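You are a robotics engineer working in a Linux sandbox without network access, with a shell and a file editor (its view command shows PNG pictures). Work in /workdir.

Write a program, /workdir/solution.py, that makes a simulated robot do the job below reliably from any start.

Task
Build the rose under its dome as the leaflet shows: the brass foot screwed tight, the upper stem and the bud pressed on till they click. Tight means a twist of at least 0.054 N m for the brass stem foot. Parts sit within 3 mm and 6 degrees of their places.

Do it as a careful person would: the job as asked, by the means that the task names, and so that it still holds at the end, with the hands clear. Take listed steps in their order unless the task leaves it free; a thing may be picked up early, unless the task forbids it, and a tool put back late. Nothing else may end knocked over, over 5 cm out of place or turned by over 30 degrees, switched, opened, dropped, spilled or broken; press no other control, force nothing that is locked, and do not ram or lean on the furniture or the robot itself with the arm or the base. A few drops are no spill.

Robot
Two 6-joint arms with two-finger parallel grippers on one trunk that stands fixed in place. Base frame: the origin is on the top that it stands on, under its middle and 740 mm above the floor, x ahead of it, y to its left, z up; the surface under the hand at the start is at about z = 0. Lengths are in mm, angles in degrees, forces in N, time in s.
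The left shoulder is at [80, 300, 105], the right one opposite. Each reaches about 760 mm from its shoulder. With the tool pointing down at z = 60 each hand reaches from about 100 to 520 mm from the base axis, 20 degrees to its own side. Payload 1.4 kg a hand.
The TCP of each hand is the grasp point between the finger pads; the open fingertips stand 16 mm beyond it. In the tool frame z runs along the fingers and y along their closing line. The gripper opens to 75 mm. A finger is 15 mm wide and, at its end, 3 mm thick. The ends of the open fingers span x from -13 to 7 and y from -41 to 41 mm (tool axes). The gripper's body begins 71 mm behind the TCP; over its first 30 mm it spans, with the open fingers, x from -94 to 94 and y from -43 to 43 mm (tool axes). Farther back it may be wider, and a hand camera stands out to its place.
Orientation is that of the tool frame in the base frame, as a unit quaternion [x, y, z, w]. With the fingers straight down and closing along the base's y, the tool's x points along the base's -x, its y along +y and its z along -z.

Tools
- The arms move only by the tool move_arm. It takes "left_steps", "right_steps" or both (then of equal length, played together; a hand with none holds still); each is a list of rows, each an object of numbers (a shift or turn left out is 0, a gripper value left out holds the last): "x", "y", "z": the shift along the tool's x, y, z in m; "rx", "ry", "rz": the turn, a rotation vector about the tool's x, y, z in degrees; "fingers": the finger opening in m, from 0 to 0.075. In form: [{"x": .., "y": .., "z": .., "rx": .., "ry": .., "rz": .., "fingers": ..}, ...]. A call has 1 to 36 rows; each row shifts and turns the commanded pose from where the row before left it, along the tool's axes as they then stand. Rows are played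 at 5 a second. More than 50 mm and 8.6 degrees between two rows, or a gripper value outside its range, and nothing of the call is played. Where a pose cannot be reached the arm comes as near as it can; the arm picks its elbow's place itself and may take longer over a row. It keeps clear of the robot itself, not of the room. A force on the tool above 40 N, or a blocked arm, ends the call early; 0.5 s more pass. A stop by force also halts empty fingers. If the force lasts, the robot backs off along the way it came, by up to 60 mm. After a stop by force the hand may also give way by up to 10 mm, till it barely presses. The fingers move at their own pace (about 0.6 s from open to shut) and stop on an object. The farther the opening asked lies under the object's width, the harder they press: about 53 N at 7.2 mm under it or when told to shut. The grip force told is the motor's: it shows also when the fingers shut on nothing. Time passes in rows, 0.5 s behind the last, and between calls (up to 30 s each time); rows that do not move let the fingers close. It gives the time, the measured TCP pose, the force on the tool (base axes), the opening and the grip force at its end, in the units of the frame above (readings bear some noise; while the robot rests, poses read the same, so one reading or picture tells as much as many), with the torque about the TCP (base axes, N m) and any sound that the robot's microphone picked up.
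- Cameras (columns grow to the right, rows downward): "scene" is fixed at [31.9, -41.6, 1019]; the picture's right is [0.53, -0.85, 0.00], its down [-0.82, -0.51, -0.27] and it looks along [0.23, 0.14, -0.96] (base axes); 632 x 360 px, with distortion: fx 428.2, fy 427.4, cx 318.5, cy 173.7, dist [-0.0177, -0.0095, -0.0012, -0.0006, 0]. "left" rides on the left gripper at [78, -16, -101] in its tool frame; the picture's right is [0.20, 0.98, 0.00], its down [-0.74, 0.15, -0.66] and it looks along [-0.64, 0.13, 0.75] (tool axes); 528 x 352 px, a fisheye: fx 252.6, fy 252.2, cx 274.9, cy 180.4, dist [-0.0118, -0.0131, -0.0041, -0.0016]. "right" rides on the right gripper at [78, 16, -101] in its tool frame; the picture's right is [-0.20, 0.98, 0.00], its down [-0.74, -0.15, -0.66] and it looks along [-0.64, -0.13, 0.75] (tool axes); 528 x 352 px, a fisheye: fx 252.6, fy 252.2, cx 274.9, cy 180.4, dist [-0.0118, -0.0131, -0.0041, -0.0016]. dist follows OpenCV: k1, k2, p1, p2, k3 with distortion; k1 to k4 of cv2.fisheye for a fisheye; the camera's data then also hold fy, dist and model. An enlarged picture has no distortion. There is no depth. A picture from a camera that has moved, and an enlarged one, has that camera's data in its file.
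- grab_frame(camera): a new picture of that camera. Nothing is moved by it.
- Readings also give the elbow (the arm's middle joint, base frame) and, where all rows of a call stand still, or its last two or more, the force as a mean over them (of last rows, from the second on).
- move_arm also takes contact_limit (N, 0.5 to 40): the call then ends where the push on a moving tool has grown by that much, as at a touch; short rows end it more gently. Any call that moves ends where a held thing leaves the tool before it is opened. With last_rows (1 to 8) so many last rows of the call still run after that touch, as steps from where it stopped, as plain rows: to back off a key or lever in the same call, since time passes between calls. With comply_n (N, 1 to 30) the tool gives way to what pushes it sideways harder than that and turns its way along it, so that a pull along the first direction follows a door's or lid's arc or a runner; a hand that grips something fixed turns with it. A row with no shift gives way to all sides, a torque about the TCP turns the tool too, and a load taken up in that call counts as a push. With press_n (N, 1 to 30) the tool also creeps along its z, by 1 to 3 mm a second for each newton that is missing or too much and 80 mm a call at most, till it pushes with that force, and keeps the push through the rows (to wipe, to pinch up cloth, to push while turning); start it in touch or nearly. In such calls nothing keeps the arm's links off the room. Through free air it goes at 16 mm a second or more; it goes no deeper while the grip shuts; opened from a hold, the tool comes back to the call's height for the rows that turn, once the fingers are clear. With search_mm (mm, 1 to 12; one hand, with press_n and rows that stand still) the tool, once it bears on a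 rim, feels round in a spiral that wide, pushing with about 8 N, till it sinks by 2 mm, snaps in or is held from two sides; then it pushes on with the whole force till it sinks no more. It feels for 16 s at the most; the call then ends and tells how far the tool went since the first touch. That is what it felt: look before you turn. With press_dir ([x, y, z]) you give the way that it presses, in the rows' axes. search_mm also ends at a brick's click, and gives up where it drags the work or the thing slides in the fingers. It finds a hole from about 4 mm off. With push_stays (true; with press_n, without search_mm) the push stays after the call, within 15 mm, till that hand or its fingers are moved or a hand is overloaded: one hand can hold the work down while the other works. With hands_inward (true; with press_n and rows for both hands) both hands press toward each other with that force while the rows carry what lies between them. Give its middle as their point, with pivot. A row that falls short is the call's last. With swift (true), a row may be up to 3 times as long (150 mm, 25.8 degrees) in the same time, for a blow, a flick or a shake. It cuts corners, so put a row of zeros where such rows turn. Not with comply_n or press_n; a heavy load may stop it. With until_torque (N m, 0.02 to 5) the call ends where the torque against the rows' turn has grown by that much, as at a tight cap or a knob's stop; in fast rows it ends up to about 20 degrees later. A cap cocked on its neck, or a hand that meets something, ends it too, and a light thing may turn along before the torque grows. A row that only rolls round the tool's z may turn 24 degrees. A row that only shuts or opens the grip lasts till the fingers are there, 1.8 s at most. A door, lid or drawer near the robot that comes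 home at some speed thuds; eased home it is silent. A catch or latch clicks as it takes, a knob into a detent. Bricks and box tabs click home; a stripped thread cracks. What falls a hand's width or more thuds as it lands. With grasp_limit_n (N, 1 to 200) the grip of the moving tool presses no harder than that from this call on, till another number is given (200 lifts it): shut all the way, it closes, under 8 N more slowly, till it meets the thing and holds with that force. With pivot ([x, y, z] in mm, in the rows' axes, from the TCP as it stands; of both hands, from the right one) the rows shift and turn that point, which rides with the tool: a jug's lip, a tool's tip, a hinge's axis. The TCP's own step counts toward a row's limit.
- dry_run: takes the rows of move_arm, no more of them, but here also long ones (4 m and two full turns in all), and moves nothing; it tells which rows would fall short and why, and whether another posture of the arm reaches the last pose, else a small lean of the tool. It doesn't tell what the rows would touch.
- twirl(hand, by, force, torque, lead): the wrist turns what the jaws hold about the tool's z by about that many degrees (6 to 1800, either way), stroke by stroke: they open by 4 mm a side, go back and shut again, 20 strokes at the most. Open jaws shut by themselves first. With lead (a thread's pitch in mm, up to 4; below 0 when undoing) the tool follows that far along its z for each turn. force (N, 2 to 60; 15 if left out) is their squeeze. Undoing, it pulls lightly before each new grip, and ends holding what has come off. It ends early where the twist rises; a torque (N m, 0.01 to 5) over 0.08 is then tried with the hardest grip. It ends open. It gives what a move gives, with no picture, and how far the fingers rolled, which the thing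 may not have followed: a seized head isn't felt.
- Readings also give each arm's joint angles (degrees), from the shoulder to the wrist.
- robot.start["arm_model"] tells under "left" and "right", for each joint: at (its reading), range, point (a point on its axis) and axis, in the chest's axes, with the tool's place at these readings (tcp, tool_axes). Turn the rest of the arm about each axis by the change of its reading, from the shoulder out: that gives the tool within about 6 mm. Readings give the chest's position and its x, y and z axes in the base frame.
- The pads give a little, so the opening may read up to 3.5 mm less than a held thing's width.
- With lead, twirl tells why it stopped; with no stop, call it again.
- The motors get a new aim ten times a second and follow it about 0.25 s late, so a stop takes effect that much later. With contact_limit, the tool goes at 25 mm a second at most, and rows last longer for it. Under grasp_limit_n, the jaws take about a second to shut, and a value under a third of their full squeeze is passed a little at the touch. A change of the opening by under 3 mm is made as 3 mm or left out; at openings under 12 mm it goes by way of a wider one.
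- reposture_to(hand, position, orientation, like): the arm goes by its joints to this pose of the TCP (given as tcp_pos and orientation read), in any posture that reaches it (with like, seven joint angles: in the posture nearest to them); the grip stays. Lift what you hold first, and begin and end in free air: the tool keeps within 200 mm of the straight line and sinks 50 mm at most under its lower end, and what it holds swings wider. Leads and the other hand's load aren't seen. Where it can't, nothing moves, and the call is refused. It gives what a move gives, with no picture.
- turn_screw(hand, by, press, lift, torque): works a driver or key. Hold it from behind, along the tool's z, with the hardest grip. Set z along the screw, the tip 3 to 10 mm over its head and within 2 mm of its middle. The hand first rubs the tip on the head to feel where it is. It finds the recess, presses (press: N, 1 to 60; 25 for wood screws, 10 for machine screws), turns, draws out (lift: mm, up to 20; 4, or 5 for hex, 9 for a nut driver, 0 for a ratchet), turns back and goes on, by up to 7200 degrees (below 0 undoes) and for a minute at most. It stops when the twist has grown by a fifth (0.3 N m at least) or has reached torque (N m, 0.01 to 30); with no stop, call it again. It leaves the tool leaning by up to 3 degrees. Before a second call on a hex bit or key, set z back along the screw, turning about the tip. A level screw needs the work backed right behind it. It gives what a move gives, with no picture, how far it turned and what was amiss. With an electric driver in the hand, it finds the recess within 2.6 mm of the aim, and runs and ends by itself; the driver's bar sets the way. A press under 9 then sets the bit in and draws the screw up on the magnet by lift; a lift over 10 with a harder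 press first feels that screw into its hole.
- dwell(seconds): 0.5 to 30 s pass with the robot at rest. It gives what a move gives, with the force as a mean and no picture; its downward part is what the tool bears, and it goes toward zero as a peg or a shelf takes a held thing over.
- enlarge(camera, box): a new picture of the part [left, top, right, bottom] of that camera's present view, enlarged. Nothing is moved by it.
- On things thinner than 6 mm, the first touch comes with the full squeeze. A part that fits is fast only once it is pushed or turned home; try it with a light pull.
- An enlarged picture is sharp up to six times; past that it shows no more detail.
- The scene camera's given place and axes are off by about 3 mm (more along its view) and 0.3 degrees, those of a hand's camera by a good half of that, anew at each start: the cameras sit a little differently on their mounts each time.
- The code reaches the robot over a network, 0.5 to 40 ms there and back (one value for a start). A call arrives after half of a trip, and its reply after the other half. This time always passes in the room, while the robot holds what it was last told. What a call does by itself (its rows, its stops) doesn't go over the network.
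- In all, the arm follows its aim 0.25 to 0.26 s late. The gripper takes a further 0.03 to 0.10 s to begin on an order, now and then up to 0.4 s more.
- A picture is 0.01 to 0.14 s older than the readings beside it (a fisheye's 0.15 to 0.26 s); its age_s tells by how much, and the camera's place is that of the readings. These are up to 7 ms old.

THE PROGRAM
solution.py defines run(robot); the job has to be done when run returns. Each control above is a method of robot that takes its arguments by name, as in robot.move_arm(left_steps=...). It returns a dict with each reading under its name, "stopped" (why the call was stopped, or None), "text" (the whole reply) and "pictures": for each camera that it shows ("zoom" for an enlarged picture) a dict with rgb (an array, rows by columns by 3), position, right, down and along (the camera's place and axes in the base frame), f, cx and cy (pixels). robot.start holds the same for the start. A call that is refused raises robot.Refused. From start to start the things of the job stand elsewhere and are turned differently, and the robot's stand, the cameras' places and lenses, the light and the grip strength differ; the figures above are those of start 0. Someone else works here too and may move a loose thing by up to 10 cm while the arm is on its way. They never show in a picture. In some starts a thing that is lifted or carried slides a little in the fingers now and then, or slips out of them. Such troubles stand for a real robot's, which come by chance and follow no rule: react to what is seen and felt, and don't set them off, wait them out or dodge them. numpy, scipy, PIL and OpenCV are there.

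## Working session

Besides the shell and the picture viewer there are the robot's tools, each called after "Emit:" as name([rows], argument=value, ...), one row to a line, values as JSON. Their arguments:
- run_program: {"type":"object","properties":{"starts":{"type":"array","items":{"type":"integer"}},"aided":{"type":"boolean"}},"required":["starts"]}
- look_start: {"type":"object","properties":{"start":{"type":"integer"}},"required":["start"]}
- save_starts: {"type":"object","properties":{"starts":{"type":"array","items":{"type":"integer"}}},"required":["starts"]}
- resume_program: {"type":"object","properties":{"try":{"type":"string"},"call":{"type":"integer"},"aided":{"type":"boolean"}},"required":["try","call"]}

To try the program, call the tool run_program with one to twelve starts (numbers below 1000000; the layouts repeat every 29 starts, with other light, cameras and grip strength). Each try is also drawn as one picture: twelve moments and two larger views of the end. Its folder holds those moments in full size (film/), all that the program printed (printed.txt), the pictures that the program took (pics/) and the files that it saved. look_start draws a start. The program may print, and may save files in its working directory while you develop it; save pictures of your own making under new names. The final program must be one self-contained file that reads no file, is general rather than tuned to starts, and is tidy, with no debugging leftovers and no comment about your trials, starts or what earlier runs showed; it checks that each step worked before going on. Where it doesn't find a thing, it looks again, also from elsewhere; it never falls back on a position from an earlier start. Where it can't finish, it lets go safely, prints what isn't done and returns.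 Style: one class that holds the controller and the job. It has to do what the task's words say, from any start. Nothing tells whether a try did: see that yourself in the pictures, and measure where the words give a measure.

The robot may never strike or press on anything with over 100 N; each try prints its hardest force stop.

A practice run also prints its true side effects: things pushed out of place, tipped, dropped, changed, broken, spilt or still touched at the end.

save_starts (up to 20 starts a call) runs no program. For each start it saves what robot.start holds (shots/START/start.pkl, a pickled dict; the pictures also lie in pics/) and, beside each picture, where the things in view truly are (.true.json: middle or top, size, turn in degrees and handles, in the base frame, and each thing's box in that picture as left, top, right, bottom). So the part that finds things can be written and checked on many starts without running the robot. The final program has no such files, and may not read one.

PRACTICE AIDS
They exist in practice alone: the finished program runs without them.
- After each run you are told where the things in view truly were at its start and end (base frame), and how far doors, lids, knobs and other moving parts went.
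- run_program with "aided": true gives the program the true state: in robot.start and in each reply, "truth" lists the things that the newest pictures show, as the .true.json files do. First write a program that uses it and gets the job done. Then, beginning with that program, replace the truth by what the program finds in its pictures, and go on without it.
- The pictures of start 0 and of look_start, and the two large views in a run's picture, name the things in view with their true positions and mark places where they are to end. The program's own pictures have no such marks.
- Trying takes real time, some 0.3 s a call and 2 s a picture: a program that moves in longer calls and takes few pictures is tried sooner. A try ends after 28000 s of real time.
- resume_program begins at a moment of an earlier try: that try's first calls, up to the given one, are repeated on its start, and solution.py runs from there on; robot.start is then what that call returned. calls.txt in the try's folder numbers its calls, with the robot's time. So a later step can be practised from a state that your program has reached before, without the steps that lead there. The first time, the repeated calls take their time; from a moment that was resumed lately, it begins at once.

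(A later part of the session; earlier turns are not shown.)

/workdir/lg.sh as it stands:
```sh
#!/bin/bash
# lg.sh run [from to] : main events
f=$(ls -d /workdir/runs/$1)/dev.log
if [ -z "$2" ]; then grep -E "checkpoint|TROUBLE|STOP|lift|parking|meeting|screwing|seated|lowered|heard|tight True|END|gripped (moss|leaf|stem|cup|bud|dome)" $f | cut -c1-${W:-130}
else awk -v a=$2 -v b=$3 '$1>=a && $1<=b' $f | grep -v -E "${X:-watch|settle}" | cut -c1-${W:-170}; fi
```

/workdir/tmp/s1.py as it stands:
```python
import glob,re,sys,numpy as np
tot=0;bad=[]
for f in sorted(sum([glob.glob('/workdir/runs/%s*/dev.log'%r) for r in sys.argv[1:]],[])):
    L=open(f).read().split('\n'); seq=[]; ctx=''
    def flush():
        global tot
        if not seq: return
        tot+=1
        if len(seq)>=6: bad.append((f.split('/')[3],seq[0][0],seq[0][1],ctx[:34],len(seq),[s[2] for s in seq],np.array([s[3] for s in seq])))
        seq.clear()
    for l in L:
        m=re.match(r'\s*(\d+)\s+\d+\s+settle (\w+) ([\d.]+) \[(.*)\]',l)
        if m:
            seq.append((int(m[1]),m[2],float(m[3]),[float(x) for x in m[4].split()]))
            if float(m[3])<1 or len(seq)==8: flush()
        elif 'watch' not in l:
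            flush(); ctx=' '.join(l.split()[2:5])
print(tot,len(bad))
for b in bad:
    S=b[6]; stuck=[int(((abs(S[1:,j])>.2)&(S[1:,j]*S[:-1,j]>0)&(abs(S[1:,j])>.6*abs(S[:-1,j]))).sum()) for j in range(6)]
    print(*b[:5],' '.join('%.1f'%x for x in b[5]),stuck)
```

Emit:
run_program(starts=[174,175,176,177,178,179,180,181,182,183,184,185])

```text
start 174: the program ran to its end; ended at 2201 s after 1022 calls; force stops 0; side effects: none; picture: runs/060_start174/film.png
truly, at the start (base frame, mm): round plinth middle [214.0, 5.0, 32.0], turned -9.0 degrees; moss ring middle [219.0, 240.0, 15.0], turned -91.0 degrees; leaf trio middle [254.0, 365.0, 16.0], turned 70.0 degrees; petal cup middle [332.0, 130.0, 23.0], turned -9.0 degrees; clear dome middle [360.0, -33.0, 100.0], turned -91.0 degrees; brass stem foot middle [359.0, 42.0, 16.0], turned -19.0 degrees; upper stem middle [305.0, -162.0, 18.0], turned 19.0 degrees; inner bud middle [426.0, 236.0, 29.0], turned 8.0 degrees; rose dome leaflet middle [571.0, 118.0, 133.0], turned -90.0 degrees; rose dome board middle [291.0, 103.0, 9.0], turned -91.0 degrees; kraft stock box middle [638.0, 454.0, 23.0], turned -88.0 degrees; kraft stock box middle [638.0, 638.0, 23.0], turned -87.0 degrees
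truly, at the end (base frame, mm): round plinth middle [214.0, 4.0, 32.0], turned -12.0 degrees; moss ring middle [213.0, 5.0, 38.0], turned -106.0 degrees; leaf trio middle [209.0, -3.0, 88.0], turned -124.0 degrees; petal cup middle [214.0, 4.0, 133.0], turned -40.0 degrees; clear dome middle [213.0, 3.0, 115.0], turned -37.0 degrees; brass stem foot middle [214.0, 4.0, 73.0], turned -25.0 degrees; upper stem middle [214.0, 4.0, 114.0], turned -46.0 degrees; inner bud middle [214.0, 4.0, 147.0], turned -46.0 degrees; rose dome board middle [291.0, 103.0, 9.0], turned -91.0 degrees; rose dome leaflet middle [571.0, 118.0, 133.0], turned -90.0 degrees
 74   197 TROUBLE the dome has been moved
910  1975 TROUBLE the dome has slipped out of the fingers
1022  2201 END ['moss', 'foot', 'leaf', 'stem', 'cup', 'bud', 'dome']

start 175: the program ran to its end; ended at 2351 s after 1098 calls; force stops 0; side effects: none; picture: runs/060_start175/film.png
truly, at the start (base frame, mm): round plinth middle [310.0, -64.0, 32.0], turned -93.0 degrees; moss ring middle [302.0, 46.0, 15.0], turned 77.0 degrees; leaf trio middle [275.0, 237.0, 16.0], turned 135.0 degrees; petal cup middle [403.0, 82.0, 23.0], turned 143.0 degrees; clear dome middle [405.0, -204.0, 100.0], turned -93.0 degrees; brass stem foot middle [268.0, -148.0, 16.0], turned 163.0 degrees; upper stem middle [171.0, -264.0, 8.0], turned -102.0 degrees; inner bud middle [377.0, 316.0, 20.0], turned -95.0 degrees; rose dome board middle [340.0, -66.0, 9.0], turned -93.0 degrees; kraft stock box middle [688.0, 304.0, 23.0], turned -88.0 degrees; kraft stock box middle [688.0, 396.0, 23.0], turned -94.0 degrees; rose dome leaflet middle [610.0, 3.0, 133.0], turned -89.0 degrees
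truly, at the end (base frame, mm): round plinth middle [311.0, -63.0, 32.0], turned -95.0 degrees; moss ring middle [310.0, -63.0, 38.0], turned -6.0 degrees; leaf trio middle [318.0, -63.0, 88.0], turned 4.0 degrees; petal cup middle [310.0, -63.0, 133.0], turned 95.0 degrees; clear dome middle [311.0, -63.0, 115.0], turned -63.0 degrees; brass stem foot middle [311.0, -63.0, 73.0], turned 115.0 degrees; upper stem middle [311.0, -63.0, 114.0], turned 15.0 degrees; inner bud middle [311.0, -63.0, 147.0], turned -157.0 degrees; rose dome board middle [341.0, -66.0, 9.0], turned -93.0 degrees
1098  2351 END ['moss', 'foot', 'leaf', 'stem', 'cup', 'bud', 'dome']

start 176: the program ran to its end; ended at 1773 s after 842 calls; force stops 0; side effects: none; picture: runs/060_start176/film.png
truly, at the start (base frame, mm): round plinth middle [290.0, 72.0, 32.0], turned 90.0 degrees; moss ring middle [317.0, 198.0, 15.0], turned 24.0 degrees; leaf trio middle [342.0, 292.0, 16.0], turned -113.0 degrees; petal cup middle [411.0, 194.0, 23.0], turned -121.0 degrees; clear dome middle [413.0, -80.0, 100.0], turned -89.0 degrees; brass stem foot middle [263.0, -43.0, 16.0], turned 131.0 degrees; upper stem middle [165.0, -26.0, 8.0], turned -170.0 degrees; inner bud middle [291.0, 427.0, 20.0], turned 55.0 degrees; rose dome board middle [340.0, 55.0, 9.0], turned -89.0 degrees; rose dome leaflet middle [628.0, 102.0, 133.0], turned -90.0 degrees; kraft stock box middle [688.0, 404.0, 23.0], turned -88.0 degrees; kraft stock box middle [688.0, 588.0, 23.0], turned -87.0 degrees
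truly, at the end (base frame, mm): round plinth middle [289.0, 72.0, 32.0], turned 89.0 degrees; moss ring middle [289.0, 73.0, 38.0], turned 74.0 degrees; leaf trio middle [287.0, 64.0, 88.0], turned -104.0 degrees; petal cup middle [289.0, 72.0, 133.0], turned -150.0 degrees; clear dome middle [289.0, 72.0, 115.0], turned -100.0 degrees; brass stem foot middle [289.0, 72.0, 73.0], turned -152.0 degrees; upper stem middle [289.0, 72.0, 114.0], turned 11.0 degrees; inner bud middle [289.0, 72.0, 147.0], turned -23.0 degrees; rose dome board middle [340.0, 55.0, 9.0], turned -89.0 degrees
842  1773 END ['moss', 'foot', 'leaf', 'stem', 'cup', 'bud', 'dome']

start 177: the program ran to its end; ended at 2043 s after 961 calls; force stops 0; side effects: none; picture: runs/060_start177/film.png
truly, at the start (base frame, mm): round plinth middle [274.0, 12.0, 32.0], turned -87.0 degrees; moss ring middle [221.0, 144.0, 15.0], turned -87.0 degrees; leaf trio middle [252.0, 292.0, 16.0], turned 117.0 degrees; petal cup middle [305.0, 141.0, 23.0], turned 29.0 degrees; clear dome middle [365.0, -128.0, 100.0], turned -17.0 degrees; brass stem foot middle [376.0, -17.0, 16.0], turned -25.0 degrees; upper stem middle [239.0, -234.0, 18.0], turned -18.0 degrees; inner bud middle [407.0, 165.0, 29.0], turned -147.0 degrees; kraft stock box middle [638.0, 354.0, 23.0], turned -88.0 degrees; kraft stock box middle [638.0, 446.0, 23.0], turned -94.0 degrees; rose dome board middle [304.0, 14.0, 9.0], turned -87.0 degrees; rose dome leaflet middle [570.0, 0.0, 133.0], turned -90.0 degrees; kraft stock box middle [638.0, 538.0, 23.0], turned -87.0 degrees
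truly, at the end (base frame, mm): round plinth middle [274.0, 13.0, 32.0], turned -87.0 degrees; moss ring middle [275.0, 14.0, 38.0], turned 133.0 degrees; leaf trio middle [269.0, 20.0, 88.0], turned 128.0 degrees; petal cup middle [273.0, 14.0, 133.0], turned 7.0 degrees; clear dome middle [274.0, 13.0, 115.0], turned 0.0 degrees; brass stem foot middle [274.0, 13.0, 73.0], turned 179.0 degrees; upper stem middle [274.0, 13.0, 114.0], turned -120.0 degrees; inner bud middle [274.0, 13.0, 147.0], turned -179.0 degrees
261   607 TROUBLE the brass foot has slipped out of the fingers
961  2042 END ['moss', 'foot', 'leaf', 'stem', 'cup', 'bud', 'dome']

start 178: the program ran to its end; ended at 1849 s after 872 calls; force stops 0; side effects: none; picture: runs/060_start178/film.png
truly, at the start (base frame, mm): round plinth middle [310.0, -50.0, 32.0], turned -90.0 degrees; moss ring middle [265.0, 85.0, 15.0], turned -90.0 degrees; leaf trio middle [304.0, 196.0, 16.0], turned -71.0 degrees; petal cup middle [397.0, 73.0, 23.0], turned -45.0 degrees; clear dome middle [412.0, -185.0, 100.0], turned -90.0 degrees; brass stem foot middle [291.0, -136.0, 16.0], turned 97.0 degrees; upper stem middle [180.0, -62.0, 8.0], turned -160.0 degrees; inner bud middle [474.0, 150.0, 29.0], turned 80.0 degrees; rose dome leaflet middle [597.0, -123.0, 133.0], turned -92.0 degrees; rose dome board middle [340.0, -50.0, 9.0], turned -90.0 degrees; kraft stock box middle [688.0, 304.0, 23.0], turned -88.0 degrees; kraft stock box middle [688.0, 396.0, 23.0], turned -94.0 degrees; kraft stock box middle [688.0, 488.0, 23.0], turned -87.0 degrees
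truly, at the end (base frame, mm): round plinth middle [310.0, -51.0, 32.0], turned -95.0 degrees; moss ring middle [310.0, -51.0, 38.0], turned -116.0 degrees; leaf trio middle [304.0, -56.0, 88.0], turned -138.0 degrees; petal cup middle [310.0, -51.0, 133.0], turned -24.0 degrees; clear dome middle [310.0, -51.0, 115.0], turned -56.0 degrees; brass stem foot middle [310.0, -51.0, 73.0], turned 42.0 degrees; upper stem middle [310.0, -51.0, 114.0], turned 1.0 degrees; inner bud middle [310.0, -51.0, 147.0], turned 19.0 degrees; rose dome leaflet middle [597.0, -123.0, 133.0], turned -92.0 degrees; rose dome board middle [340.0, -50.0, 9.0], turned -90.0 degrees
872  1849 END ['moss', 'foot', 'leaf', 'stem', 'cup', 'bud', 'dome']

start 179: the program ran to its end; ended at 2112 s after 1001 calls; force stops 0; side effects: none; picture: runs/060_start179/film.png
truly, at the start (base frame, mm): round plinth middle [295.0, -66.0, 32.0], turned -87.0 degrees; moss ring middle [263.0, 60.0, 15.0], turned -51.0 degrees; leaf trio middle [256.0, 160.0, 16.0], turned -67.0 degrees; petal cup middle [388.0, 85.0, 23.0], turned -134.0 degrees; clear dome middle [402.0, -194.0, 100.0], turned -88.0 degrees; brass stem foot middle [397.0, -87.0, 16.0], turned 63.0 degrees; inner bud middle [350.0, 223.0, 29.0], turned -33.0 degrees; rose dome board middle [324.0, -65.0, 9.0], turned -87.0 degrees; kraft stock box middle [688.0, 304.0, 23.0], turned -88.0 degrees; kraft stock box middle [688.0, 396.0, 23.0], turned -94.0 degrees; rose dome leaflet middle [606.0, -45.0, 133.0], turned -92.0 degrees; kraft stock box middle [688.0, 488.0, 23.0], turned -87.0 degrees; wreath board middle [475.0, 495.0, -250.0], turned -90.0 degrees
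truly, at the end (base frame, mm): round plinth middle [295.0, -66.0, 32.0], turned -87.0 degrees; moss ring middle [295.0, -65.0, 38.0], turned -117.0 degrees; leaf trio middle [289.0, -72.0, 88.0], turned -130.0 degrees; petal cup middle [294.0, -67.0, 133.0], turned -133.0 degrees; clear dome middle [295.0, -65.0, 115.0], turned -67.0 degrees; brass stem foot middle [295.0, -66.0, 73.0], turned -37.0 degrees; upper stem middle [295.0, -66.0, 114.0], turned 80.0 degrees; inner bud middle [295.0, -66.0, 147.0], turned -82.0 degrees; rose dome board middle [325.0, -65.0, 9.0], turned -87.0 degrees
266   601 TROUBLE the brass foot has slipped out of the fingers
1001  2112 END ['moss', 'foot', 'leaf', 'stem', 'cup', 'bud', 'dome']

start 180: the program ran to its end; ended at 1913 s after 904 calls; force stops 0; side effects: none; picture: runs/060_start180/film.png
truly, at the start (base frame, mm): round plinth middle [262.0, -93.0, 32.0], turned -180.0 degrees; moss ring middle [279.0, 51.0, 15.0], turned 114.0 degrees; leaf trio middle [239.0, 285.0, 7.0], turned 168.0 degrees; petal cup middle [404.0, 99.0, 23.0], turned 105.0 degrees; clear dome middle [402.0, -142.0, 100.0], turned 168.0 degrees; brass stem foot middle [294.0, -180.0, 16.0], turned 27.0 degrees; upper stem middle [206.0, -233.0, 18.0], turned 104.0 degrees; inner bud middle [196.0, 65.0, 29.0], turned -87.0 degrees; rose dome board middle [326.0, -47.0, 9.0], turned -92.0 degrees; kraft stock box middle [688.0, 304.0, 23.0], turned -88.0 degrees; rose dome leaflet middle [602.0, -44.0, 133.0], turned -88.0 degrees; kraft stock box middle [688.0, 396.0, 23.0], turned -94.0 degrees
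truly, at the end (base frame, mm): round plinth middle [262.0, -94.0, 32.0], turned -179.0 degrees; moss ring middle [262.0, -94.0, 38.0], turned 6.0 degrees; leaf trio middle [270.0, -93.0, 88.0], turned 4.0 degrees; petal cup middle [262.0, -94.0, 133.0], turned 75.0 degrees; clear dome middle [263.0, -94.0, 115.0], turned -171.0 degrees; brass stem foot middle [262.0, -94.0, 73.0], turned -2.0 degrees; upper stem middle [262.0, -94.0, 114.0], turned -163.0 degrees; inner bud middle [262.0, -94.0, 147.0], turned -105.0 degrees; rose dome board middle [326.0, -47.0, 9.0], turned -92.0 degrees
904  1913 END ['moss', 'foot', 'leaf', 'stem', 'cup', 'bud', 'dome']

start 181: the program ran to its end; ended at 1992 s after 929 calls; force stops 0; side effects: none; picture: runs/060_start181/film.png
truly, at the start (base frame, mm): round plinth middle [310.0, -50.0, 32.0], turned -90.0 degrees; moss ring middle [265.0, 85.0, 15.0], turned -90.0 degrees; leaf trio middle [485.0, 159.0, 8.0], turned -87.0 degrees; petal cup middle [361.0, 61.0, 23.0], turned -176.0 degrees; clear dome middle [345.0, -199.0, 100.0], turned 18.0 degrees; brass stem foot middle [406.0, -16.0, 16.0], turned -67.0 degrees; upper stem middle [177.0, -176.0, 8.0], turned -65.0 degrees; inner bud middle [381.0, 254.0, 29.0], turned 97.0 degrees; rose dome board middle [340.0, -50.0, 9.0], turned -90.0 degrees; rose dome leaflet middle [621.0, -85.0, 133.0], turned -90.0 degrees; kraft stock box middle [688.0, 304.0, 23.0], turned -88.0 degrees; kraft stock box middle [688.0, 396.0, 23.0], turned -94.0 degrees; kraft stock box middle [688.0, 488.0, 23.0], turned -87.0 degrees
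truly, at the end (base frame, mm): round plinth middle [311.0, -49.0, 32.0], turned -95.0 degrees; moss ring middle [311.0, -49.0, 38.0], turned 111.0 degrees; leaf trio middle [307.0, -55.0, 88.0], turned -121.0 degrees; petal cup middle [311.0, -49.0, 133.0], turned -165.0 degrees; clear dome middle [312.0, -49.0, 115.0], turned 41.0 degrees; brass stem foot middle [311.0, -49.0, 73.0], turned -84.0 degrees; upper stem middle [311.0, -49.0, 114.0], turned 120.0 degrees; inner bud middle [311.0, -49.0, 147.0], turned 57.0 degrees; rose dome board middle [340.0, -50.0, 9.0], turned -90.0 degrees
929  1992 END ['moss', 'foot', 'leaf', 'stem', 'cup', 'bud', 'dome']

start 182: the program ran to its end; ended at 1964 s after 926 calls; force stops 0; side effects: none; picture: runs/060_start182/film.png
truly, at the start (base frame, mm): round plinth middle [262.0, -2.0, 32.0], turned -88.0 degrees; moss ring middle [214.0, 132.0, 15.0], turned -88.0 degrees; leaf trio middle [331.0, 242.0, 17.0], turned -23.0 degrees; petal cup middle [324.0, 135.0, 23.0], turned -88.0 degrees; clear dome middle [357.0, -149.0, 100.0], turned 44.0 degrees; upper stem middle [150.0, -213.0, 10.0], turned 146.0 degrees; inner bud middle [408.0, 156.0, 29.0], turned -83.0 degrees; kraft stock box middle [638.0, 354.0, 23.0], turned -88.0 degrees; rose dome leaflet middle [568.0, -67.0, 133.0], turned -90.0 degrees; kraft stock box middle [638.0, 446.0, 23.0], turned -94.0 degrees; rose dome board middle [292.0, -1.0, 9.0], turned -88.0 degrees; kraft stock box middle [638.0, 538.0, 23.0], turned -87.0 degrees
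truly, at the end (base frame, mm): round plinth middle [265.0, 0.0, 32.0], turned -92.0 degrees; moss ring middle [265.0, 1.0, 38.0], turned -43.0 degrees; leaf trio middle [263.0, -7.0, 88.0], turned -105.0 degrees; petal cup middle [266.0, 0.0, 133.0], turned -68.0 degrees; clear dome middle [266.0, 1.0, 115.0], turned 73.0 degrees; brass stem foot middle [265.0, 0.0, 73.0], turned 82.0 degrees; upper stem middle [265.0, 0.0, 114.0], turned -33.0 degrees; inner bud middle [265.0, 0.0, 147.0], turned -109.0 degrees; rose dome leaflet middle [568.0, -67.0, 133.0], turned -90.0 degrees
926  1964 END ['moss', 'foot', 'leaf', 'stem', 'cup', 'bud', 'dome']

start 183: the program ran to its end; ended at 1830 s after 869 calls; force stops 0; side effects: none; picture: runs/060_start183/film.png
truly, at the start (base frame, mm): round plinth middle [310.0, 50.0, 32.0], turned -90.0 degrees; moss ring middle [269.0, 157.0, 15.0], turned -178.0 degrees; leaf trio middle [240.0, 292.0, 16.0], turned -165.0 degrees; petal cup middle [416.0, 207.0, 23.0], turned 75.0 degrees; clear dome middle [412.0, -85.0, 100.0], turned -90.0 degrees; brass stem foot middle [292.0, -71.0, 16.0], turned 132.0 degrees; upper stem middle [234.0, -138.0, 17.0], turned -164.0 degrees; inner bud middle [334.0, 282.0, 29.0], turned -89.0 degrees; rose dome board middle [340.0, 50.0, 9.0], turned -90.0 degrees; rose dome leaflet middle [607.0, 55.0, 133.0], turned -91.0 degrees; kraft stock box middle [688.0, 404.0, 23.0], turned -88.0 degrees; kraft stock box middle [688.0, 588.0, 23.0], turned -87.0 degrees
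truly, at the end (base frame, mm): round plinth middle [310.0, 50.0, 32.0], turned -91.0 degrees; moss ring middle [310.0, 50.0, 38.0], turned 39.0 degrees; leaf trio middle [308.0, 43.0, 88.0], turned -111.0 degrees; petal cup middle [310.0, 50.0, 133.0], turned 49.0 degrees; clear dome middle [310.0, 50.0, 115.0], turned -102.0 degrees; brass stem foot middle [310.0, 50.0, 73.0], turned -126.0 degrees; upper stem middle [310.0, 50.0, 114.0], turned -177.0 degrees; inner bud middle [310.0, 50.0, 147.0], turned -144.0 degrees; rose dome board middle [340.0, 50.0, 9.0], turned -90.0 degrees
869  1830 END ['moss', 'foot', 'leaf', 'stem', 'cup', 'bud', 'dome']

start 184: the program ran to its end; ended at 2011 s after 952 calls; force stops 0; side effects: none; picture: runs/060_start184/film.png
truly, at the start (base frame, mm): round plinth middle [295.0, 51.0, 32.0], turned -88.0 degrees; moss ring middle [266.0, 206.0, 15.0], turned 152.0 degrees; leaf trio middle [387.0, 440.0, 7.0], turned 70.0 degrees; petal cup middle [384.0, 166.0, 23.0], turned -171.0 degrees; clear dome middle [401.0, -81.0, 100.0], turned -88.0 degrees; brass stem foot middle [308.0, -72.0, 16.0], turned -141.0 degrees; upper stem middle [240.0, -197.0, 18.0], turned 165.0 degrees; inner bud middle [290.0, 387.0, 20.0], turned -93.0 degrees; rose dome board middle [325.0, 52.0, 9.0], turned -88.0 degrees; kraft stock box middle [688.0, 404.0, 23.0], turned -88.0 degrees; rose dome leaflet middle [594.0, 14.0, 133.0], turned -91.0 degrees; kraft stock box middle [688.0, 496.0, 23.0], turned -94.0 degrees; kraft stock box middle [688.0, 588.0, 23.0], turned -87.0 degrees
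truly, at the end (base frame, mm): round plinth middle [296.0, 51.0, 32.0], turned -89.0 degrees; moss ring middle [295.0, 51.0, 38.0], turned -17.0 degrees; leaf trio middle [303.0, 54.0, 88.0], turned 31.0 degrees; petal cup middle [296.0, 51.0, 133.0], turned 170.0 degrees; clear dome middle [297.0, 51.0, 115.0], turned -109.0 degrees; brass stem foot middle [296.0, 51.0, 73.0], turned -92.0 degrees; upper stem middle [296.0, 51.0, 114.0], turned -128.0 degrees; inner bud middle [296.0, 51.0, 147.0], turned -163.0 degrees; rose dome board middle [325.0, 52.0, 9.0], turned -88.0 degrees
952  2011 END ['moss', 'foot', 'leaf', 'stem', 'cup', 'bud', 'dome']

start 185: the program ran to its end; ended at 1993 s after 927 calls; force stops 0; side effects: none; picture: runs/060_start185/film.png
truly, at the start (base frame, mm): round plinth middle [394.0, 18.0, 32.0], turned -101.0 degrees; moss ring middle [278.0, 149.0, 15.0], turned -97.0 degrees; leaf trio middle [383.0, 233.0, 16.0], turned -7.0 degrees; petal cup middle [369.0, 154.0, 23.0], turned -5.0 degrees; clear dome middle [391.0, -138.0, 100.0], turned -97.0 degrees; brass stem foot middle [278.0, 16.0, 16.0], turned -127.0 degrees; upper stem middle [192.0, -128.0, 18.0], turned -25.0 degrees; inner bud middle [473.0, 179.0, 29.0], turned 63.0 degrees; kraft stock box middle [688.0, 354.0, 23.0], turned -88.0 degrees; rose dome board middle [336.0, 5.0, 9.0], turned -97.0 degrees; kraft stock box middle [688.0, 446.0, 23.0], turned -94.0 degrees; rose dome leaflet middle [620.0, 0.0, 133.0], turned -90.0 degrees
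truly, at the end (base frame, mm): round plinth middle [393.0, 19.0, 32.0], turned -102.0 degrees; moss ring middle [394.0, 20.0, 38.0], turned -125.0 degrees; leaf trio middle [400.0, 22.0, 88.0], turned 22.0 degrees; petal cup middle [393.0, 19.0, 133.0], turned -18.0 degrees; clear dome middle [395.0, 19.0, 115.0], turned -87.0 degrees; brass stem foot middle [393.0, 19.0, 73.0], turned -48.0 degrees; upper stem middle [393.0, 19.0, 114.0], turned 152.0 degrees; inner bud middle [393.0, 19.0, 147.0], turned 43.0 degrees
927  1993 END ['moss', 'foot', 'leaf', 'stem', 'cup', 'bud', 'dome']
```

```bash
cd /workdir && python tmp/s1.py 060 2>&1 | tail -5 && grep -h -E "TROUBLE" runs/060_*/dev.log | cut -c1-120
```

```text
060_start185 548 left offset leaf [ 8 3.7 4.7 2.0 2.5 1.0 1.2 2.8 1.0 [0, 0, 0, 2, 0, 1]
060_start185 671 left offset stem [-0.79 7 6.1 2.5 2.7 1.9 4.7 7.0 1.0 [0, 0, 0, 0, 0, 1]
060_start185 679 left offset stem [-0.26 8 1.4 1.5 1.7 2.4 1.9 3.6 1.6 2.7 [0, 0, 0, 0, 0, 0]
060_start185 741 left offset cup [-0.14 8 1.6 2.1 1.4 1.4 2.0 1.9 3.1 1.6 [0, 0, 0, 0, 0, 1]
060_start185 805 left offset bud [-1.11 7 2.9 1.2 1.7 2.3 4.2 1.6 1.0 [0, 0, 0, 0, 0, 1]
 74   197 TROUBLE the dome has been moved
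910  1975 TROUBLE the dome has slipped out of the fingers
261   607 TROUBLE the brass foot has slipped out of the fingers
266   601 TROUBLE the brass foot has slipped out of the fingers
```

Emit:
run_program(starts=[186,187,188,189,190,191,192,193,194,195,196,197])

```text
start 186: the program ran to its end; ended at 2253 s after 1055 calls; force stops 0; side effects: none; picture: runs/061_start186/film.png
truly, at the start (base frame, mm): round plinth middle [305.0, -32.0, 32.0], turned -91.0 degrees; moss ring middle [262.0, 103.0, 15.0], turned -91.0 degrees; leaf trio middle [314.0, 212.0, 16.0], turned -148.0 degrees; petal cup middle [372.0, 102.0, 23.0], turned -91.0 degrees; clear dome middle [405.0, -169.0, 100.0], turned -91.0 degrees; brass stem foot middle [417.0, -76.0, 16.0], turned -16.0 degrees; upper stem middle [186.0, -215.0, 11.0], turned 109.0 degrees; inner bud middle [409.0, 340.0, 20.0], turned 13.0 degrees; rose dome board middle [335.0, -33.0, 9.0], turned -91.0 degrees; kraft stock box middle [688.0, 304.0, 23.0], turned -88.0 degrees; rose dome leaflet middle [613.0, -51.0, 133.0], turned -94.0 degrees; kraft stock box middle [688.0, 396.0, 23.0], turned -94.0 degrees; kraft stock box middle [688.0, 488.0, 23.0], turned -87.0 degrees
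truly, at the end (base frame, mm): round plinth middle [304.0, -34.0, 32.0], turned -91.0 degrees; moss ring middle [304.0, -34.0, 38.0], turned 83.0 degrees; leaf trio middle [299.0, -28.0, 88.0], turned 132.0 degrees; petal cup middle [304.0, -34.0, 133.0], turned -111.0 degrees; clear dome middle [304.0, -34.0, 115.0], turned -61.0 degrees; brass stem foot middle [304.0, -34.0, 73.0], turned -141.0 degrees; upper stem middle [304.0, -34.0, 114.0], turned 72.0 degrees; inner bud middle [304.0, -34.0, 147.0], turned -141.0 degrees
1055  2252 END ['moss', 'foot', 'leaf', 'stem', 'cup', 'bud', 'dome']

start 187: the program ran to its end; ended at 2232 s after 1061 calls; force stops 0; side effects: none; picture: runs/061_start187/film.png
truly, at the start (base frame, mm): round plinth middle [319.0, -140.0, 32.0], turned -97.0 degrees; moss ring middle [264.0, -1.0, 15.0], turned -93.0 degrees; leaf trio middle [356.0, 182.0, 9.0], turned -87.0 degrees; petal cup middle [401.0, -23.0, 23.0], turned 81.0 degrees; clear dome middle [395.0, -272.0, 100.0], turned -83.0 degrees; brass stem foot middle [314.0, -254.0, 16.0], turned -90.0 degrees; upper stem middle [221.0, -175.0, 18.0], turned 107.0 degrees; inner bud middle [405.0, 91.0, 29.0], turned -93.0 degrees; rose dome board middle [331.0, -140.0, 9.0], turned -93.0 degrees; kraft stock box middle [688.0, 296.0, 23.0], turned -94.0 degrees; kraft stock box middle [688.0, 204.0, 23.0], turned -88.0 degrees; kraft stock box middle [688.0, 388.0, 23.0], turned -87.0 degrees; rose dome leaflet middle [626.0, -135.0, 133.0], turned -90.0 degrees; wreath board middle [475.0, 395.0, -250.0], turned -90.0 degrees
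truly, at the end (base frame, mm): round plinth middle [322.0, -140.0, 32.0], turned -99.0 degrees; moss ring middle [322.0, -140.0, 38.0], turned -101.0 degrees; leaf trio middle [314.0, -144.0, 88.0], turned -152.0 degrees; petal cup middle [321.0, -140.0, 133.0], turned 83.0 degrees; clear dome middle [321.0, -140.0, 115.0], turned -44.0 degrees; brass stem foot middle [322.0, -140.0, 73.0], turned -148.0 degrees; upper stem middle [322.0, -140.0, 114.0], turned -22.0 degrees; inner bud middle [322.0, -140.0, 147.0], turned -111.0 degrees; rose dome board middle [332.0, -140.0, 9.0], turned -93.0 degrees
100   243 TROUBLE the dome has been moved
316   682 TROUBLE the brass foot has slipped out of the fingers
429   925 TROUBLE the brass foot has slipped out of the fingers
1061  2232 END ['moss', 'foot', 'leaf', 'stem', 'cup', 'bud', 'dome']

start 188: the program ran to its end; ended at 1943 s after 927 calls; force stops 0; side effects: none; picture: runs/061_start188/film.png
truly, at the start (base frame, mm): round plinth middle [260.0, 50.0, 32.0], turned -90.0 degrees; leaf trio middle [271.0, 288.0, 16.0], turned 64.0 degrees; petal cup middle [290.0, 167.0, 23.0], turned 83.0 degrees; clear dome middle [362.0, -85.0, 100.0], turned -90.0 degrees; brass stem foot middle [286.0, -95.0, 16.0], turned 126.0 degrees; upper stem middle [274.0, -175.0, 17.0], turned 112.0 degrees; inner bud middle [357.0, 348.0, 29.0], turned -149.0 degrees; kraft stock box middle [638.0, 404.0, 23.0], turned -88.0 degrees; rose dome board middle [290.0, 50.0, 9.0], turned -90.0 degrees; rose dome leaflet middle [571.0, 51.0, 133.0], turned -91.0 degrees; kraft stock box middle [638.0, 496.0, 23.0], turned -94.0 degrees; kraft stock box middle [638.0, 588.0, 23.0], turned -87.0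 degrees
truly, at the end (base frame, mm): round plinth middle [261.0, 50.0, 32.0], turned -91.0 degrees; moss ring middle [261.0, 51.0, 38.0], turned -174.0 degrees; leaf trio middle [268.0, 52.0, 88.0], turned 16.0 degrees; petal cup middle [261.0, 49.0, 133.0], turned 59.0 degrees; clear dome middle [261.0, 49.0, 115.0], turned -71.0 degrees; brass stem foot middle [261.0, 50.0, 73.0], turned 67.0 degrees; upper stem middle [261.0, 50.0, 114.0], turned -52.0 degrees; inner bud middle [261.0, 50.0, 147.0], turned 141.0 degrees; rose dome board middle [290.0, 50.0, 9.0], turned -90.0 degrees
927  1943 END ['moss', 'foot', 'leaf', 'stem', 'cup', 'bud', 'dome']

start 189: the program ran to its end; ended at 2344 s after 1104 calls; force stops 0; side effects: none; picture: runs/061_start189/film.png
truly, at the start (base frame, mm): round plinth middle [276.0, -45.0, 32.0], turned -87.0 degrees; moss ring middle [261.0, -184.0, 15.0], turned -74.0 degrees; leaf trio middle [278.0, 232.0, 16.0], turned -104.0 degrees; petal cup middle [371.0, 80.0, 23.0], turned 32.0 degrees; clear dome middle [386.0, -174.0, 100.0], turned -87.0 degrees; brass stem foot middle [367.0, -87.0, 16.0], turned -29.0 degrees; upper stem middle [419.0, -257.0, 17.0], turned -136.0 degrees; inner bud middle [401.0, 159.0, 29.0], turned -136.0 degrees; rose dome board middle [306.0, -43.0, 9.0], turned -87.0 degrees; kraft stock box middle [688.0, 304.0, 23.0], turned -88.0 degrees; kraft stock box middle [688.0, 396.0, 23.0], turned -94.0 degrees; rose dome leaflet middle [591.0, -16.0, 133.0], turned -91.0 degrees; kraft stock box middle [688.0, 488.0, 23.0], turned -87.0 degrees
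truly, at the end (base frame, mm): round plinth middle [278.0, -46.0, 32.0], turned -89.0 degrees; moss ring middle [277.0, -45.0, 38.0], turned 159.0 degrees; leaf trio middle [274.0, -53.0, 88.0], turned -118.0 degrees; petal cup middle [278.0, -46.0, 133.0], turned 48.0 degrees; clear dome middle [278.0, -46.0, 115.0], turned -18.0 degrees; brass stem foot middle [278.0, -46.0, 73.0], turned 172.0 degrees; upper stem middle [278.0, -46.0, 114.0], turned -163.0 degrees; inner bud middle [278.0, -46.0, 147.0], turned -135.0 degrees; rose dome board middle [307.0, -43.0, 9.0], turned -87.0 degrees
1104  2344 END ['moss', 'foot', 'leaf', 'stem', 'cup', 'bud', 'dome']

start 190: the program ran to its end; ended at 2172 s after 1016 calls; force stops 0; side effects: none; picture: runs/061_start190/film.png
truly, at the start (base frame, mm): round plinth middle [314.0, -42.0, 32.0], turned -91.0 degrees; moss ring middle [270.0, 94.0, 15.0], turned -91.0 degrees; leaf trio middle [349.0, 249.0, 16.0], turned -54.0 degrees; petal cup middle [405.0, 83.0, 23.0], turned 150.0 degrees; clear dome middle [414.0, -178.0, 100.0], turned -91.0 degrees; brass stem foot middle [327.0, -199.0, 16.0], turned -65.0 degrees; upper stem middle [170.0, 24.0, 9.0], turned -18.0 degrees; inner bud middle [503.0, 144.0, 16.0], turned -47.0 degrees; rose dome board middle [344.0, -42.0, 9.0], turned -91.0 degrees; kraft stock box middle [688.0, 304.0, 23.0], turned -88.0 degrees; kraft stock box middle [688.0, 396.0, 23.0], turned -94.0 degrees; rose dome leaflet middle [623.0, -53.0, 133.0], turned -90.0 degrees; kraft stock box middle [688.0, 488.0, 23.0], turned -87.0 degrees
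truly, at the end (base frame, mm): round plinth middle [313.0, -44.0, 32.0], turned -91.0 degrees; moss ring middle [313.0, -45.0, 38.0], turned -169.0 degrees; leaf trio middle [308.0, -50.0, 88.0], turned -129.0 degrees; petal cup middle [313.0, -44.0, 133.0], turned 131.0 degrees; clear dome middle [314.0, -45.0, 115.0], turned -74.0 degrees; brass stem foot middle [313.0, -44.0, 73.0], turned -47.0 degrees; upper stem middle [313.0, -44.0, 114.0], turned 55.0 degrees; inner bud middle [313.0, -44.0, 147.0], turned 155.0 degrees
1016  2172 END ['moss', 'foot', 'leaf', 'stem', 'cup', 'bud', 'dome']

start 191: the program ran to its end; ended at 2011 s after 958 calls; force stops 0; side effects: none; picture: runs/061_start191/film.png
truly, at the start (base frame, mm): round plinth middle [254.0, 22.0, 32.0], turned 173.0 degrees; moss ring middle [227.0, 143.0, 15.0], turned -90.0 degrees; leaf trio middle [214.0, 231.0, 16.0], turned -130.0 degrees; petal cup middle [337.0, 142.0, 23.0], turned -90.0 degrees; clear dome middle [366.0, -140.0, 100.0], turned 28.0 degrees; brass stem foot middle [362.0, 16.0, 16.0], turned 103.0 degrees; inner bud middle [328.0, 226.0, 29.0], turned -47.0 degrees; kraft stock box middle [638.0, 354.0, 23.0], turned -88.0 degrees; rose dome leaflet middle [559.0, 42.0, 133.0], turned -93.0 degrees; kraft stock box middle [638.0, 446.0, 23.0], turned -94.0 degrees; rose dome board middle [301.0, 8.0, 9.0], turned -90.0 degrees
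truly, at the end (base frame, mm): round plinth middle [254.0, 22.0, 32.0], turned 171.0 degrees; moss ring middle [255.0, 23.0, 38.0], turned -173.0 degrees; leaf trio middle [250.0, 15.0, 88.0], turned -118.0 degrees; petal cup middle [255.0, 22.0, 133.0], turned -124.0 degrees; clear dome middle [253.0, 23.0, 115.0], turned 58.0 degrees; brass stem foot middle [254.0, 22.0, 73.0], turned -22.0 degrees; upper stem middle [254.0, 22.0, 114.0], turned -51.0 degrees; inner bud middle [254.0, 22.0, 147.0], turned -87.0 degrees
496  1106 TROUBLE the leaf trio is not where it was
958  2011 END ['moss', 'foot', 'leaf', 'stem', 'cup', 'bud', 'dome']

start 192: the program ran to its end; ended at 2009 s after 959 calls; force stops 0; side effects: none; picture: runs/061_start192/film.png
truly, at the start (base frame, mm): round plinth middle [232.0, -45.0, 32.0], turned 98.0 degrees; moss ring middle [258.0, -252.0, 15.0], turned 171.0 degrees; leaf trio middle [213.0, 122.0, 16.0], turned 107.0 degrees; petal cup middle [359.0, 19.0, 23.0], turned -117.0 degrees; clear dome middle [370.0, -254.0, 100.0], turned -79.0 degrees; brass stem foot middle [368.0, -124.0, 16.0], turned 94.0 degrees; upper stem middle [118.0, -10.0, 8.0], turned 178.0 degrees; inner bud middle [269.0, 237.0, 20.0], turned -120.0 degrees; kraft stock box middle [638.0, 254.0, 23.0], turned -88.0 degrees; kraft stock box middle [638.0, 346.0, 23.0], turned -94.0 degrees; kraft stock box middle [638.0, 438.0, 23.0], turned -87.0 degrees; rose dome board middle [290.0, -100.0, 9.0], turned -90.0 degrees; rose dome leaflet middle [556.0, -87.0, 133.0], turned -90.0 degrees
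truly, at the end (base frame, mm): round plinth middle [233.0, -45.0, 32.0], turned 97.0 degrees; moss ring middle [233.0, -45.0, 38.0], turned 83.0 degrees; leaf trio middle [228.0, -38.0, 88.0], turned 121.0 degrees; petal cup middle [233.0, -45.0, 133.0], turned -130.0 degrees; clear dome middle [233.0, -44.0, 115.0], turned -26.0 degrees; brass stem foot middle [233.0, -45.0, 73.0], turned -100.0 degrees; upper stem middle [233.0, -45.0, 114.0], turned -169.0 degrees; inner bud middle [233.0, -45.0, 147.0], turned 169.0 degrees; rose dome board middle [290.0, -100.0, 9.0], turned -90.0 degrees; rose dome leaflet middle [556.0, -87.0, 133.0], turned -90.0 degrees
959  2009 END ['moss', 'foot', 'leaf', 'stem', 'cup', 'bud', 'dome']

start 193: the program ran to its end; ended at 1920 s after 891 calls; force stops 0; side effects: none; picture: runs/061_start193/film.png
truly, at the start (base frame, mm): round plinth middle [274.0, -51.0, 32.0], turned -169.0 degrees; moss ring middle [305.0, 79.0, 15.0], turned 20.0 degrees; leaf trio middle [300.0, 207.0, 16.0], turned -94.0 degrees; petal cup middle [394.0, 54.0, 23.0], turned 93.0 degrees; clear dome middle [355.0, -192.0, 100.0], turned 173.0 degrees; brass stem foot middle [265.0, -196.0, 37.0], turned -86.0 degrees; upper stem middle [210.0, -215.0, 18.0], turned -6.0 degrees; inner bud middle [439.0, 135.0, 29.0], turned -7.0 degrees; rose dome board middle [336.0, -56.0, 9.0], turned -86.0 degrees; kraft stock box middle [688.0, 304.0, 23.0], turned -88.0 degrees; kraft stock box middle [688.0, 396.0, 23.0], turned -94.0 degrees; rose dome leaflet middle [613.0, 10.0, 133.0], turned -93.0 degrees; kraft stock box middle [688.0, 488.0, 23.0], turned -87.0 degrees
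truly, at the end (base frame, mm): round plinth middle [275.0, -49.0, 32.0], turned -173.0 degrees; moss ring middle [276.0, -49.0, 38.0], turned 6.0 degrees; leaf trio middle [270.0, -56.0, 88.0], turned -124.0 degrees; petal cup middle [275.0, -49.0, 133.0], turned 93.0 degrees; clear dome middle [274.0, -48.0, 115.0], turned -157.0 degrees; brass stem foot middle [275.0, -49.0, 73.0], turned -168.0 degrees; upper stem middle [275.0, -49.0, 114.0], turned 28.0 degrees; inner bud middle [275.0, -49.0, 147.0], turned -45.0 degrees; rose dome board middle [337.0, -56.0, 9.0], turned -86.0 degrees
891  1920 END ['moss', 'foot', 'leaf', 'stem', 'cup', 'bud', 'dome']

start 194: the program ran to its end; ended at 2011 s after 944 calls; force stops 0; side effects: none; picture: runs/061_start194/film.png
truly, at the start (base frame, mm): round plinth middle [310.0, 50.0, 32.0], turned -90.0 degrees; moss ring middle [278.0, 208.0, 15.0], turned 35.0 degrees; leaf trio middle [463.0, 192.0, 16.0], turned 164.0 degrees; petal cup middle [375.0, 185.0, 23.0], turned -90.0 degrees; clear dome middle [412.0, -85.0, 100.0], turned -90.0 degrees; brass stem foot middle [260.0, -44.0, 16.0], turned -167.0 degrees; upper stem middle [225.0, -44.0, 17.0], turned 172.0 degrees; inner bud middle [264.0, 304.0, 29.0], turned 6.0 degrees; rose dome board middle [340.0, 50.0, 9.0], turned -90.0 degrees; rose dome leaflet middle [622.0, 77.0, 133.0], turned -91.0 degrees; kraft stock box middle [688.0, 404.0, 23.0], turned -88.0 degrees; kraft stock box middle [688.0, 496.0, 23.0], turned -94.0 degrees; kraft stock box middle [688.0, 588.0, 23.0], turned -87.0 degrees
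truly, at the end (base frame, mm): round plinth middle [310.0, 48.0, 32.0], turned -91.0 degrees; moss ring middle [310.0, 49.0, 38.0], turned -6.0 degrees; leaf trio middle [306.0, 55.0, 88.0], turned 121.0 degrees; petal cup middle [310.0, 48.0, 133.0], turned -112.0 degrees; clear dome middle [310.0, 49.0, 115.0], turned -115.0 degrees; brass stem foot middle [310.0, 48.0, 73.0], turned -170.0 degrees; upper stem middle [310.0, 48.0, 114.0], turned -174.0 degrees; inner bud middle [310.0, 48.0, 147.0], turned -73.0 degrees; rose dome board middle [340.0, 50.0, 9.0], turned -90.0 degrees
944  2011 END ['moss', 'foot', 'leaf', 'stem', 'cup', 'bud', 'dome']

start 195: the program ran to its end; ended at 1964 s after 947 calls; force stops 0; side effects: none; picture: runs/061_start195/film.png
truly, at the start (base frame, mm): round plinth middle [311.0, -51.0, 32.0], turned -89.0 degrees; moss ring middle [376.0, -193.0, 15.0], turned -64.0 degrees; leaf trio middle [385.0, 318.0, 7.0], turned 62.0 degrees; petal cup middle [361.0, 104.0, 23.0], turned -110.0 degrees; clear dome middle [266.0, -181.0, 100.0], turned 4.0 degrees; brass stem foot middle [411.0, 9.0, 16.0], turned 143.0 degrees; upper stem middle [342.0, -348.0, 18.0], turned -175.0 degrees; inner bud middle [320.0, 195.0, 29.0], turned 37.0 degrees; rose dome board middle [341.0, -51.0, 9.0], turned -89.0 degrees; kraft stock box middle [688.0, 304.0, 23.0], turned -88.0 degrees; kraft stock box middle [688.0, 396.0, 23.0], turned -94.0 degrees; kraft stock box middle [688.0, 488.0, 23.0], turned -87.0 degrees; rose dome leaflet middle [622.0, -106.0, 133.0], turned -90.0 degrees
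truly, at the end (base frame, mm): round plinth middle [313.0, -51.0, 32.0], turned -89.0 degrees; moss ring middle [312.0, -52.0, 38.0], turned 125.0 degrees; leaf trio middle [321.0, -51.0, 88.0], turned 1.0 degrees; petal cup middle [313.0, -52.0, 133.0], turned -136.0 degrees; clear dome middle [314.0, -50.0, 115.0], turned 56.0 degrees; brass stem foot middle [313.0, -51.0, 73.0], turned 77.0 degrees; upper stem middle [313.0, -51.0, 114.0], turned 108.0 degrees; inner bud middle [313.0, -51.0, 147.0], turned -3.0 degrees; rose dome board middle [342.0, -51.0, 9.0], turned -89.0 degrees
527  1125 TROUBLE the leaf trio is not where it was
947  1964 END ['moss', 'foot', 'leaf', 'stem', 'cup', 'bud', 'dome']

start 196: the program ran to its end; ended at 2449 s after 1170 calls; force stops 0; side effects: none; picture: runs/061_start196/film.png
truly, at the start (base frame, mm): round plinth middle [308.0, 77.0, 32.0], turned -87.0 degrees; moss ring middle [295.0, 206.0, 15.0], turned -23.0 degrees; leaf trio middle [301.0, 429.0, 7.0], turned 92.0 degrees; petal cup middle [392.0, 198.0, 23.0], turned -36.0 degrees; clear dome middle [416.0, -52.0, 100.0], turned -87.0 degrees; brass stem foot middle [303.0, -83.0, 16.0], turned -162.0 degrees; upper stem middle [196.0, -111.0, 10.0], turned -139.0 degrees; inner bud middle [371.0, 296.0, 29.0], turned -160.0 degrees; rose dome board middle [338.0, 79.0, 9.0], turned -87.0 degrees; kraft stock box middle [688.0, 404.0, 23.0], turned -88.0 degrees; rose dome leaflet middle [610.0, 14.0, 133.0], turned -90.0 degrees; kraft stock box middle [688.0, 496.0, 23.0], turned -94.0 degrees; kraft stock box middle [688.0, 588.0, 23.0], turned -87.0 degrees
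truly, at the end (base frame, mm): round plinth middle [311.0, 77.0, 32.0], turned -101.0 degrees; moss ring middle [311.0, 77.0, 38.0], turned 77.0 degrees; leaf trio middle [318.0, 81.0, 88.0], turned 23.0 degrees; petal cup middle [311.0, 77.0, 133.0], turned -57.0 degrees; clear dome middle [310.0, 76.0, 115.0], turned -78.0 degrees; brass stem foot middle [311.0, 77.0, 73.0], turned -90.0 degrees; upper stem middle [311.0, 77.0, 114.0], turned 176.0 degrees; inner bud middle [311.0, 77.0, 147.0], turned 148.0 degrees; rose dome board middle [338.0, 79.0, 9.0], turned -87.0 degrees
314   699 TROUBLE the brass foot has slipped out of the fingers
367   802 TROUBLE the brass foot has slipped out of the fingers
1170  2448 END ['moss', 'foot', 'leaf', 'stem', 'cup', 'bud', 'dome']

start 197: the program ran to its end; ended at 2146 s after 1009 calls; force stops 0; side effects: none; picture: runs/061_start197/film.png
truly, at the start (base frame, mm): round plinth middle [294.0, -37.0, 32.0], turned -92.0 degrees; moss ring middle [286.0, 98.0, 15.0], turned 113.0 degrees; leaf trio middle [258.0, 271.0, 16.0], turned 83.0 degrees; petal cup middle [364.0, 95.0, 23.0], turned -92.0 degrees; clear dome middle [391.0, -176.0, 100.0], turned -92.0 degrees; brass stem foot middle [384.0, 7.0, 16.0], turned 163.0 degrees; upper stem middle [364.0, -300.0, 18.0], turned -40.0 degrees; inner bud middle [320.0, 173.0, 29.0], turned -69.0 degrees; rose dome board middle [324.0, -38.0, 9.0], turned -92.0 degrees; kraft stock box middle [688.0, 304.0, 23.0], turned -88.0 degrees; kraft stock box middle [688.0, 396.0, 23.0], turned -94.0 degrees; rose dome leaflet middle [605.0, 34.0, 133.0], turned -89.0 degrees; kraft stock box middle [688.0, 488.0, 23.0], turned -87.0 degrees
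truly, at the end (base frame, mm): round plinth middle [293.0, -36.0, 32.0], turned -93.0 degrees; moss ring middle [293.0, -37.0, 38.0], turned -23.0 degrees; leaf trio middle [300.0, -34.0, 88.0], turned 16.0 degrees; petal cup middle [292.0, -36.0, 133.0], turned -83.0 degrees; clear dome middle [292.0, -36.0, 115.0], turned -62.0 degrees; brass stem foot middle [293.0, -36.0, 73.0], turned 9.0 degrees; upper stem middle [293.0, -36.0, 114.0], turned 109.0 degrees; inner bud middle [293.0, -36.0, 147.0], turned -68.0 degrees
340   776 TROUBLE the brass foot has slipped out of the fingers
1009  2146 END ['moss', 'foot', 'leaf', 'stem', 'cup', 'bud', 'dome']
```

```bash
cd /workdir && for s in 187 196 197; do echo == $s; W=120 bash lg.sh 061_start$s | awk '$1>200 && $1<620' | head -24; done
```

```text
== 187
234   526 checkpoint moss 234
241   538 lift moss right tilt 0 score 15.36 direct True
258   574 gripped moss right 56.50 miss [ 0.38 -0.03 -0.35]
284   625 lowered moss -0.03
290   634 seated moss [ 0.57  0.66 -1.7 ] 0.82
290   634 checkpoint foot 290
297   645 lift foot right tilt -105 score 22.91 direct True
314   680 STOP right stopped in row 9 (right hand): the held thing left the tool; the commanded pose is now the measured
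316   682 TROUBLE the brass foot has slipped out of the fingers
345   738 lift foot right tilt -95 score 23.25 direct True
359   770 meeting foot [ 409.03 -113.29   82.46] tilt 0.00 apart 25.05 n 468 [14.29]
395   852 parking foot [252.18  18.39   9.  ] 96.34
415   892 lift foot right tilt 0 score 27.66 direct True
427   924 STOP right stopped in row 7 (right hand): the held thing left the tool; the commanded pose is now the measured
429   925 TROUBLE the brass foot has slipped out of the fingers
460   995 lift foot right tilt 0 score 28.25 direct True
497  1075 lowered foot 4.22
503  1083 seated foot [ 0.45 -0.1   3.66] 0.71
503  1083 screwing right 0 300.00 470.00
== 196
230   528 lowered moss 0.46
236   536 seated moss [ 0.47 -0.03 -0.47] 0.32
236   536 checkpoint foot 236
244   554 lift foot left tilt 70 score 12.61 direct False
266   600 parking foot [298.78 -37.67  20.46] 91.62
283   635 lift foot right tilt -95 score 21.34 direct True
306   684 meeting foot [ 352.22 -214.97   57.55] tilt 0.00 apart 25.12 n 283 [14.8]
312   698 STOP right stopped in row 11 (right hand): the held thing left the tool; the commanded pose is now the measure
314   699 TROUBLE the brass foot has slipped out of the fingers
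339   747 lift foot right tilt -105 score 19.57 direct True
361   791 meeting foot [ 281.45 -214.49   71.71] tilt 0.00 apart 26.01 n 359 [14.25]
365   800 STOP right stopped in row 9 (right hand): the held thing left the tool; the commanded pose is now the measured
367   802 TROUBLE the brass foot has slipped out of the fingers
408   879 lift dome left tilt 69 score 23.93 direct True
433   935 gripped dome left 22.70 miss [ 0.46 -0.12  0.29]
435   939 parking dome [ 416.57 -160.21    9.  ] 101.96
451   972 lift foot left tilt -95 score 22.59 direct True
476  1020 meeting foot [248.32 211.58  55.21] tilt 0.00 apart 25.39 n 374 [13.99]
516  1111 parking foot [365.73 -30.7    9.  ] 89.40
543  1166 lift foot left tilt 12 score 21.20 direct True
601  1284 lowered foot 4.21
607  1292 seated foot [ 0.65 -0.68  3.21] 0.38
607  1292 screwing left 0 220.00 390.00
== 197
214   507 lowered moss 0.28
220   515 seated moss [-0.45 -0.34 -0.97] 0.29
220   515 checkpoint foot 220
227   529 lift foot right tilt -95 score 24.59 direct True
243   562 meeting foot [ 274.29 -201.22   81.27] tilt 0.00 apart 25.51 n 478 [11.73]
289   666 parking foot [265.23  96.49   9.  ] 93.46
315   718 lift foot right tilt 0 score 19.97 direct True
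338   774 STOP right stopped in row 10 (right hand): the held thing left the tool; the commanded pose is now the measure
340   776 TROUBLE the brass foot has slipped out of the fingers
376   853 lift foot left tilt 12 score 29.41 direct True
409   913 lowered foot 4.02
415   922 seated foot [ 0.51 -0.68  3.47] 0.46
415   922 screwing left 0 240.00 410.00
566  1262 stroke 9 height -0.38 tight True 0.06
567  1266 checkpoint leaf 567
579  1292 lift leaf left tilt 12 score 20.75 direct True
591  1319 gripped leaf left 13.70 miss [ 0.05 -0.44 -1.21]
```

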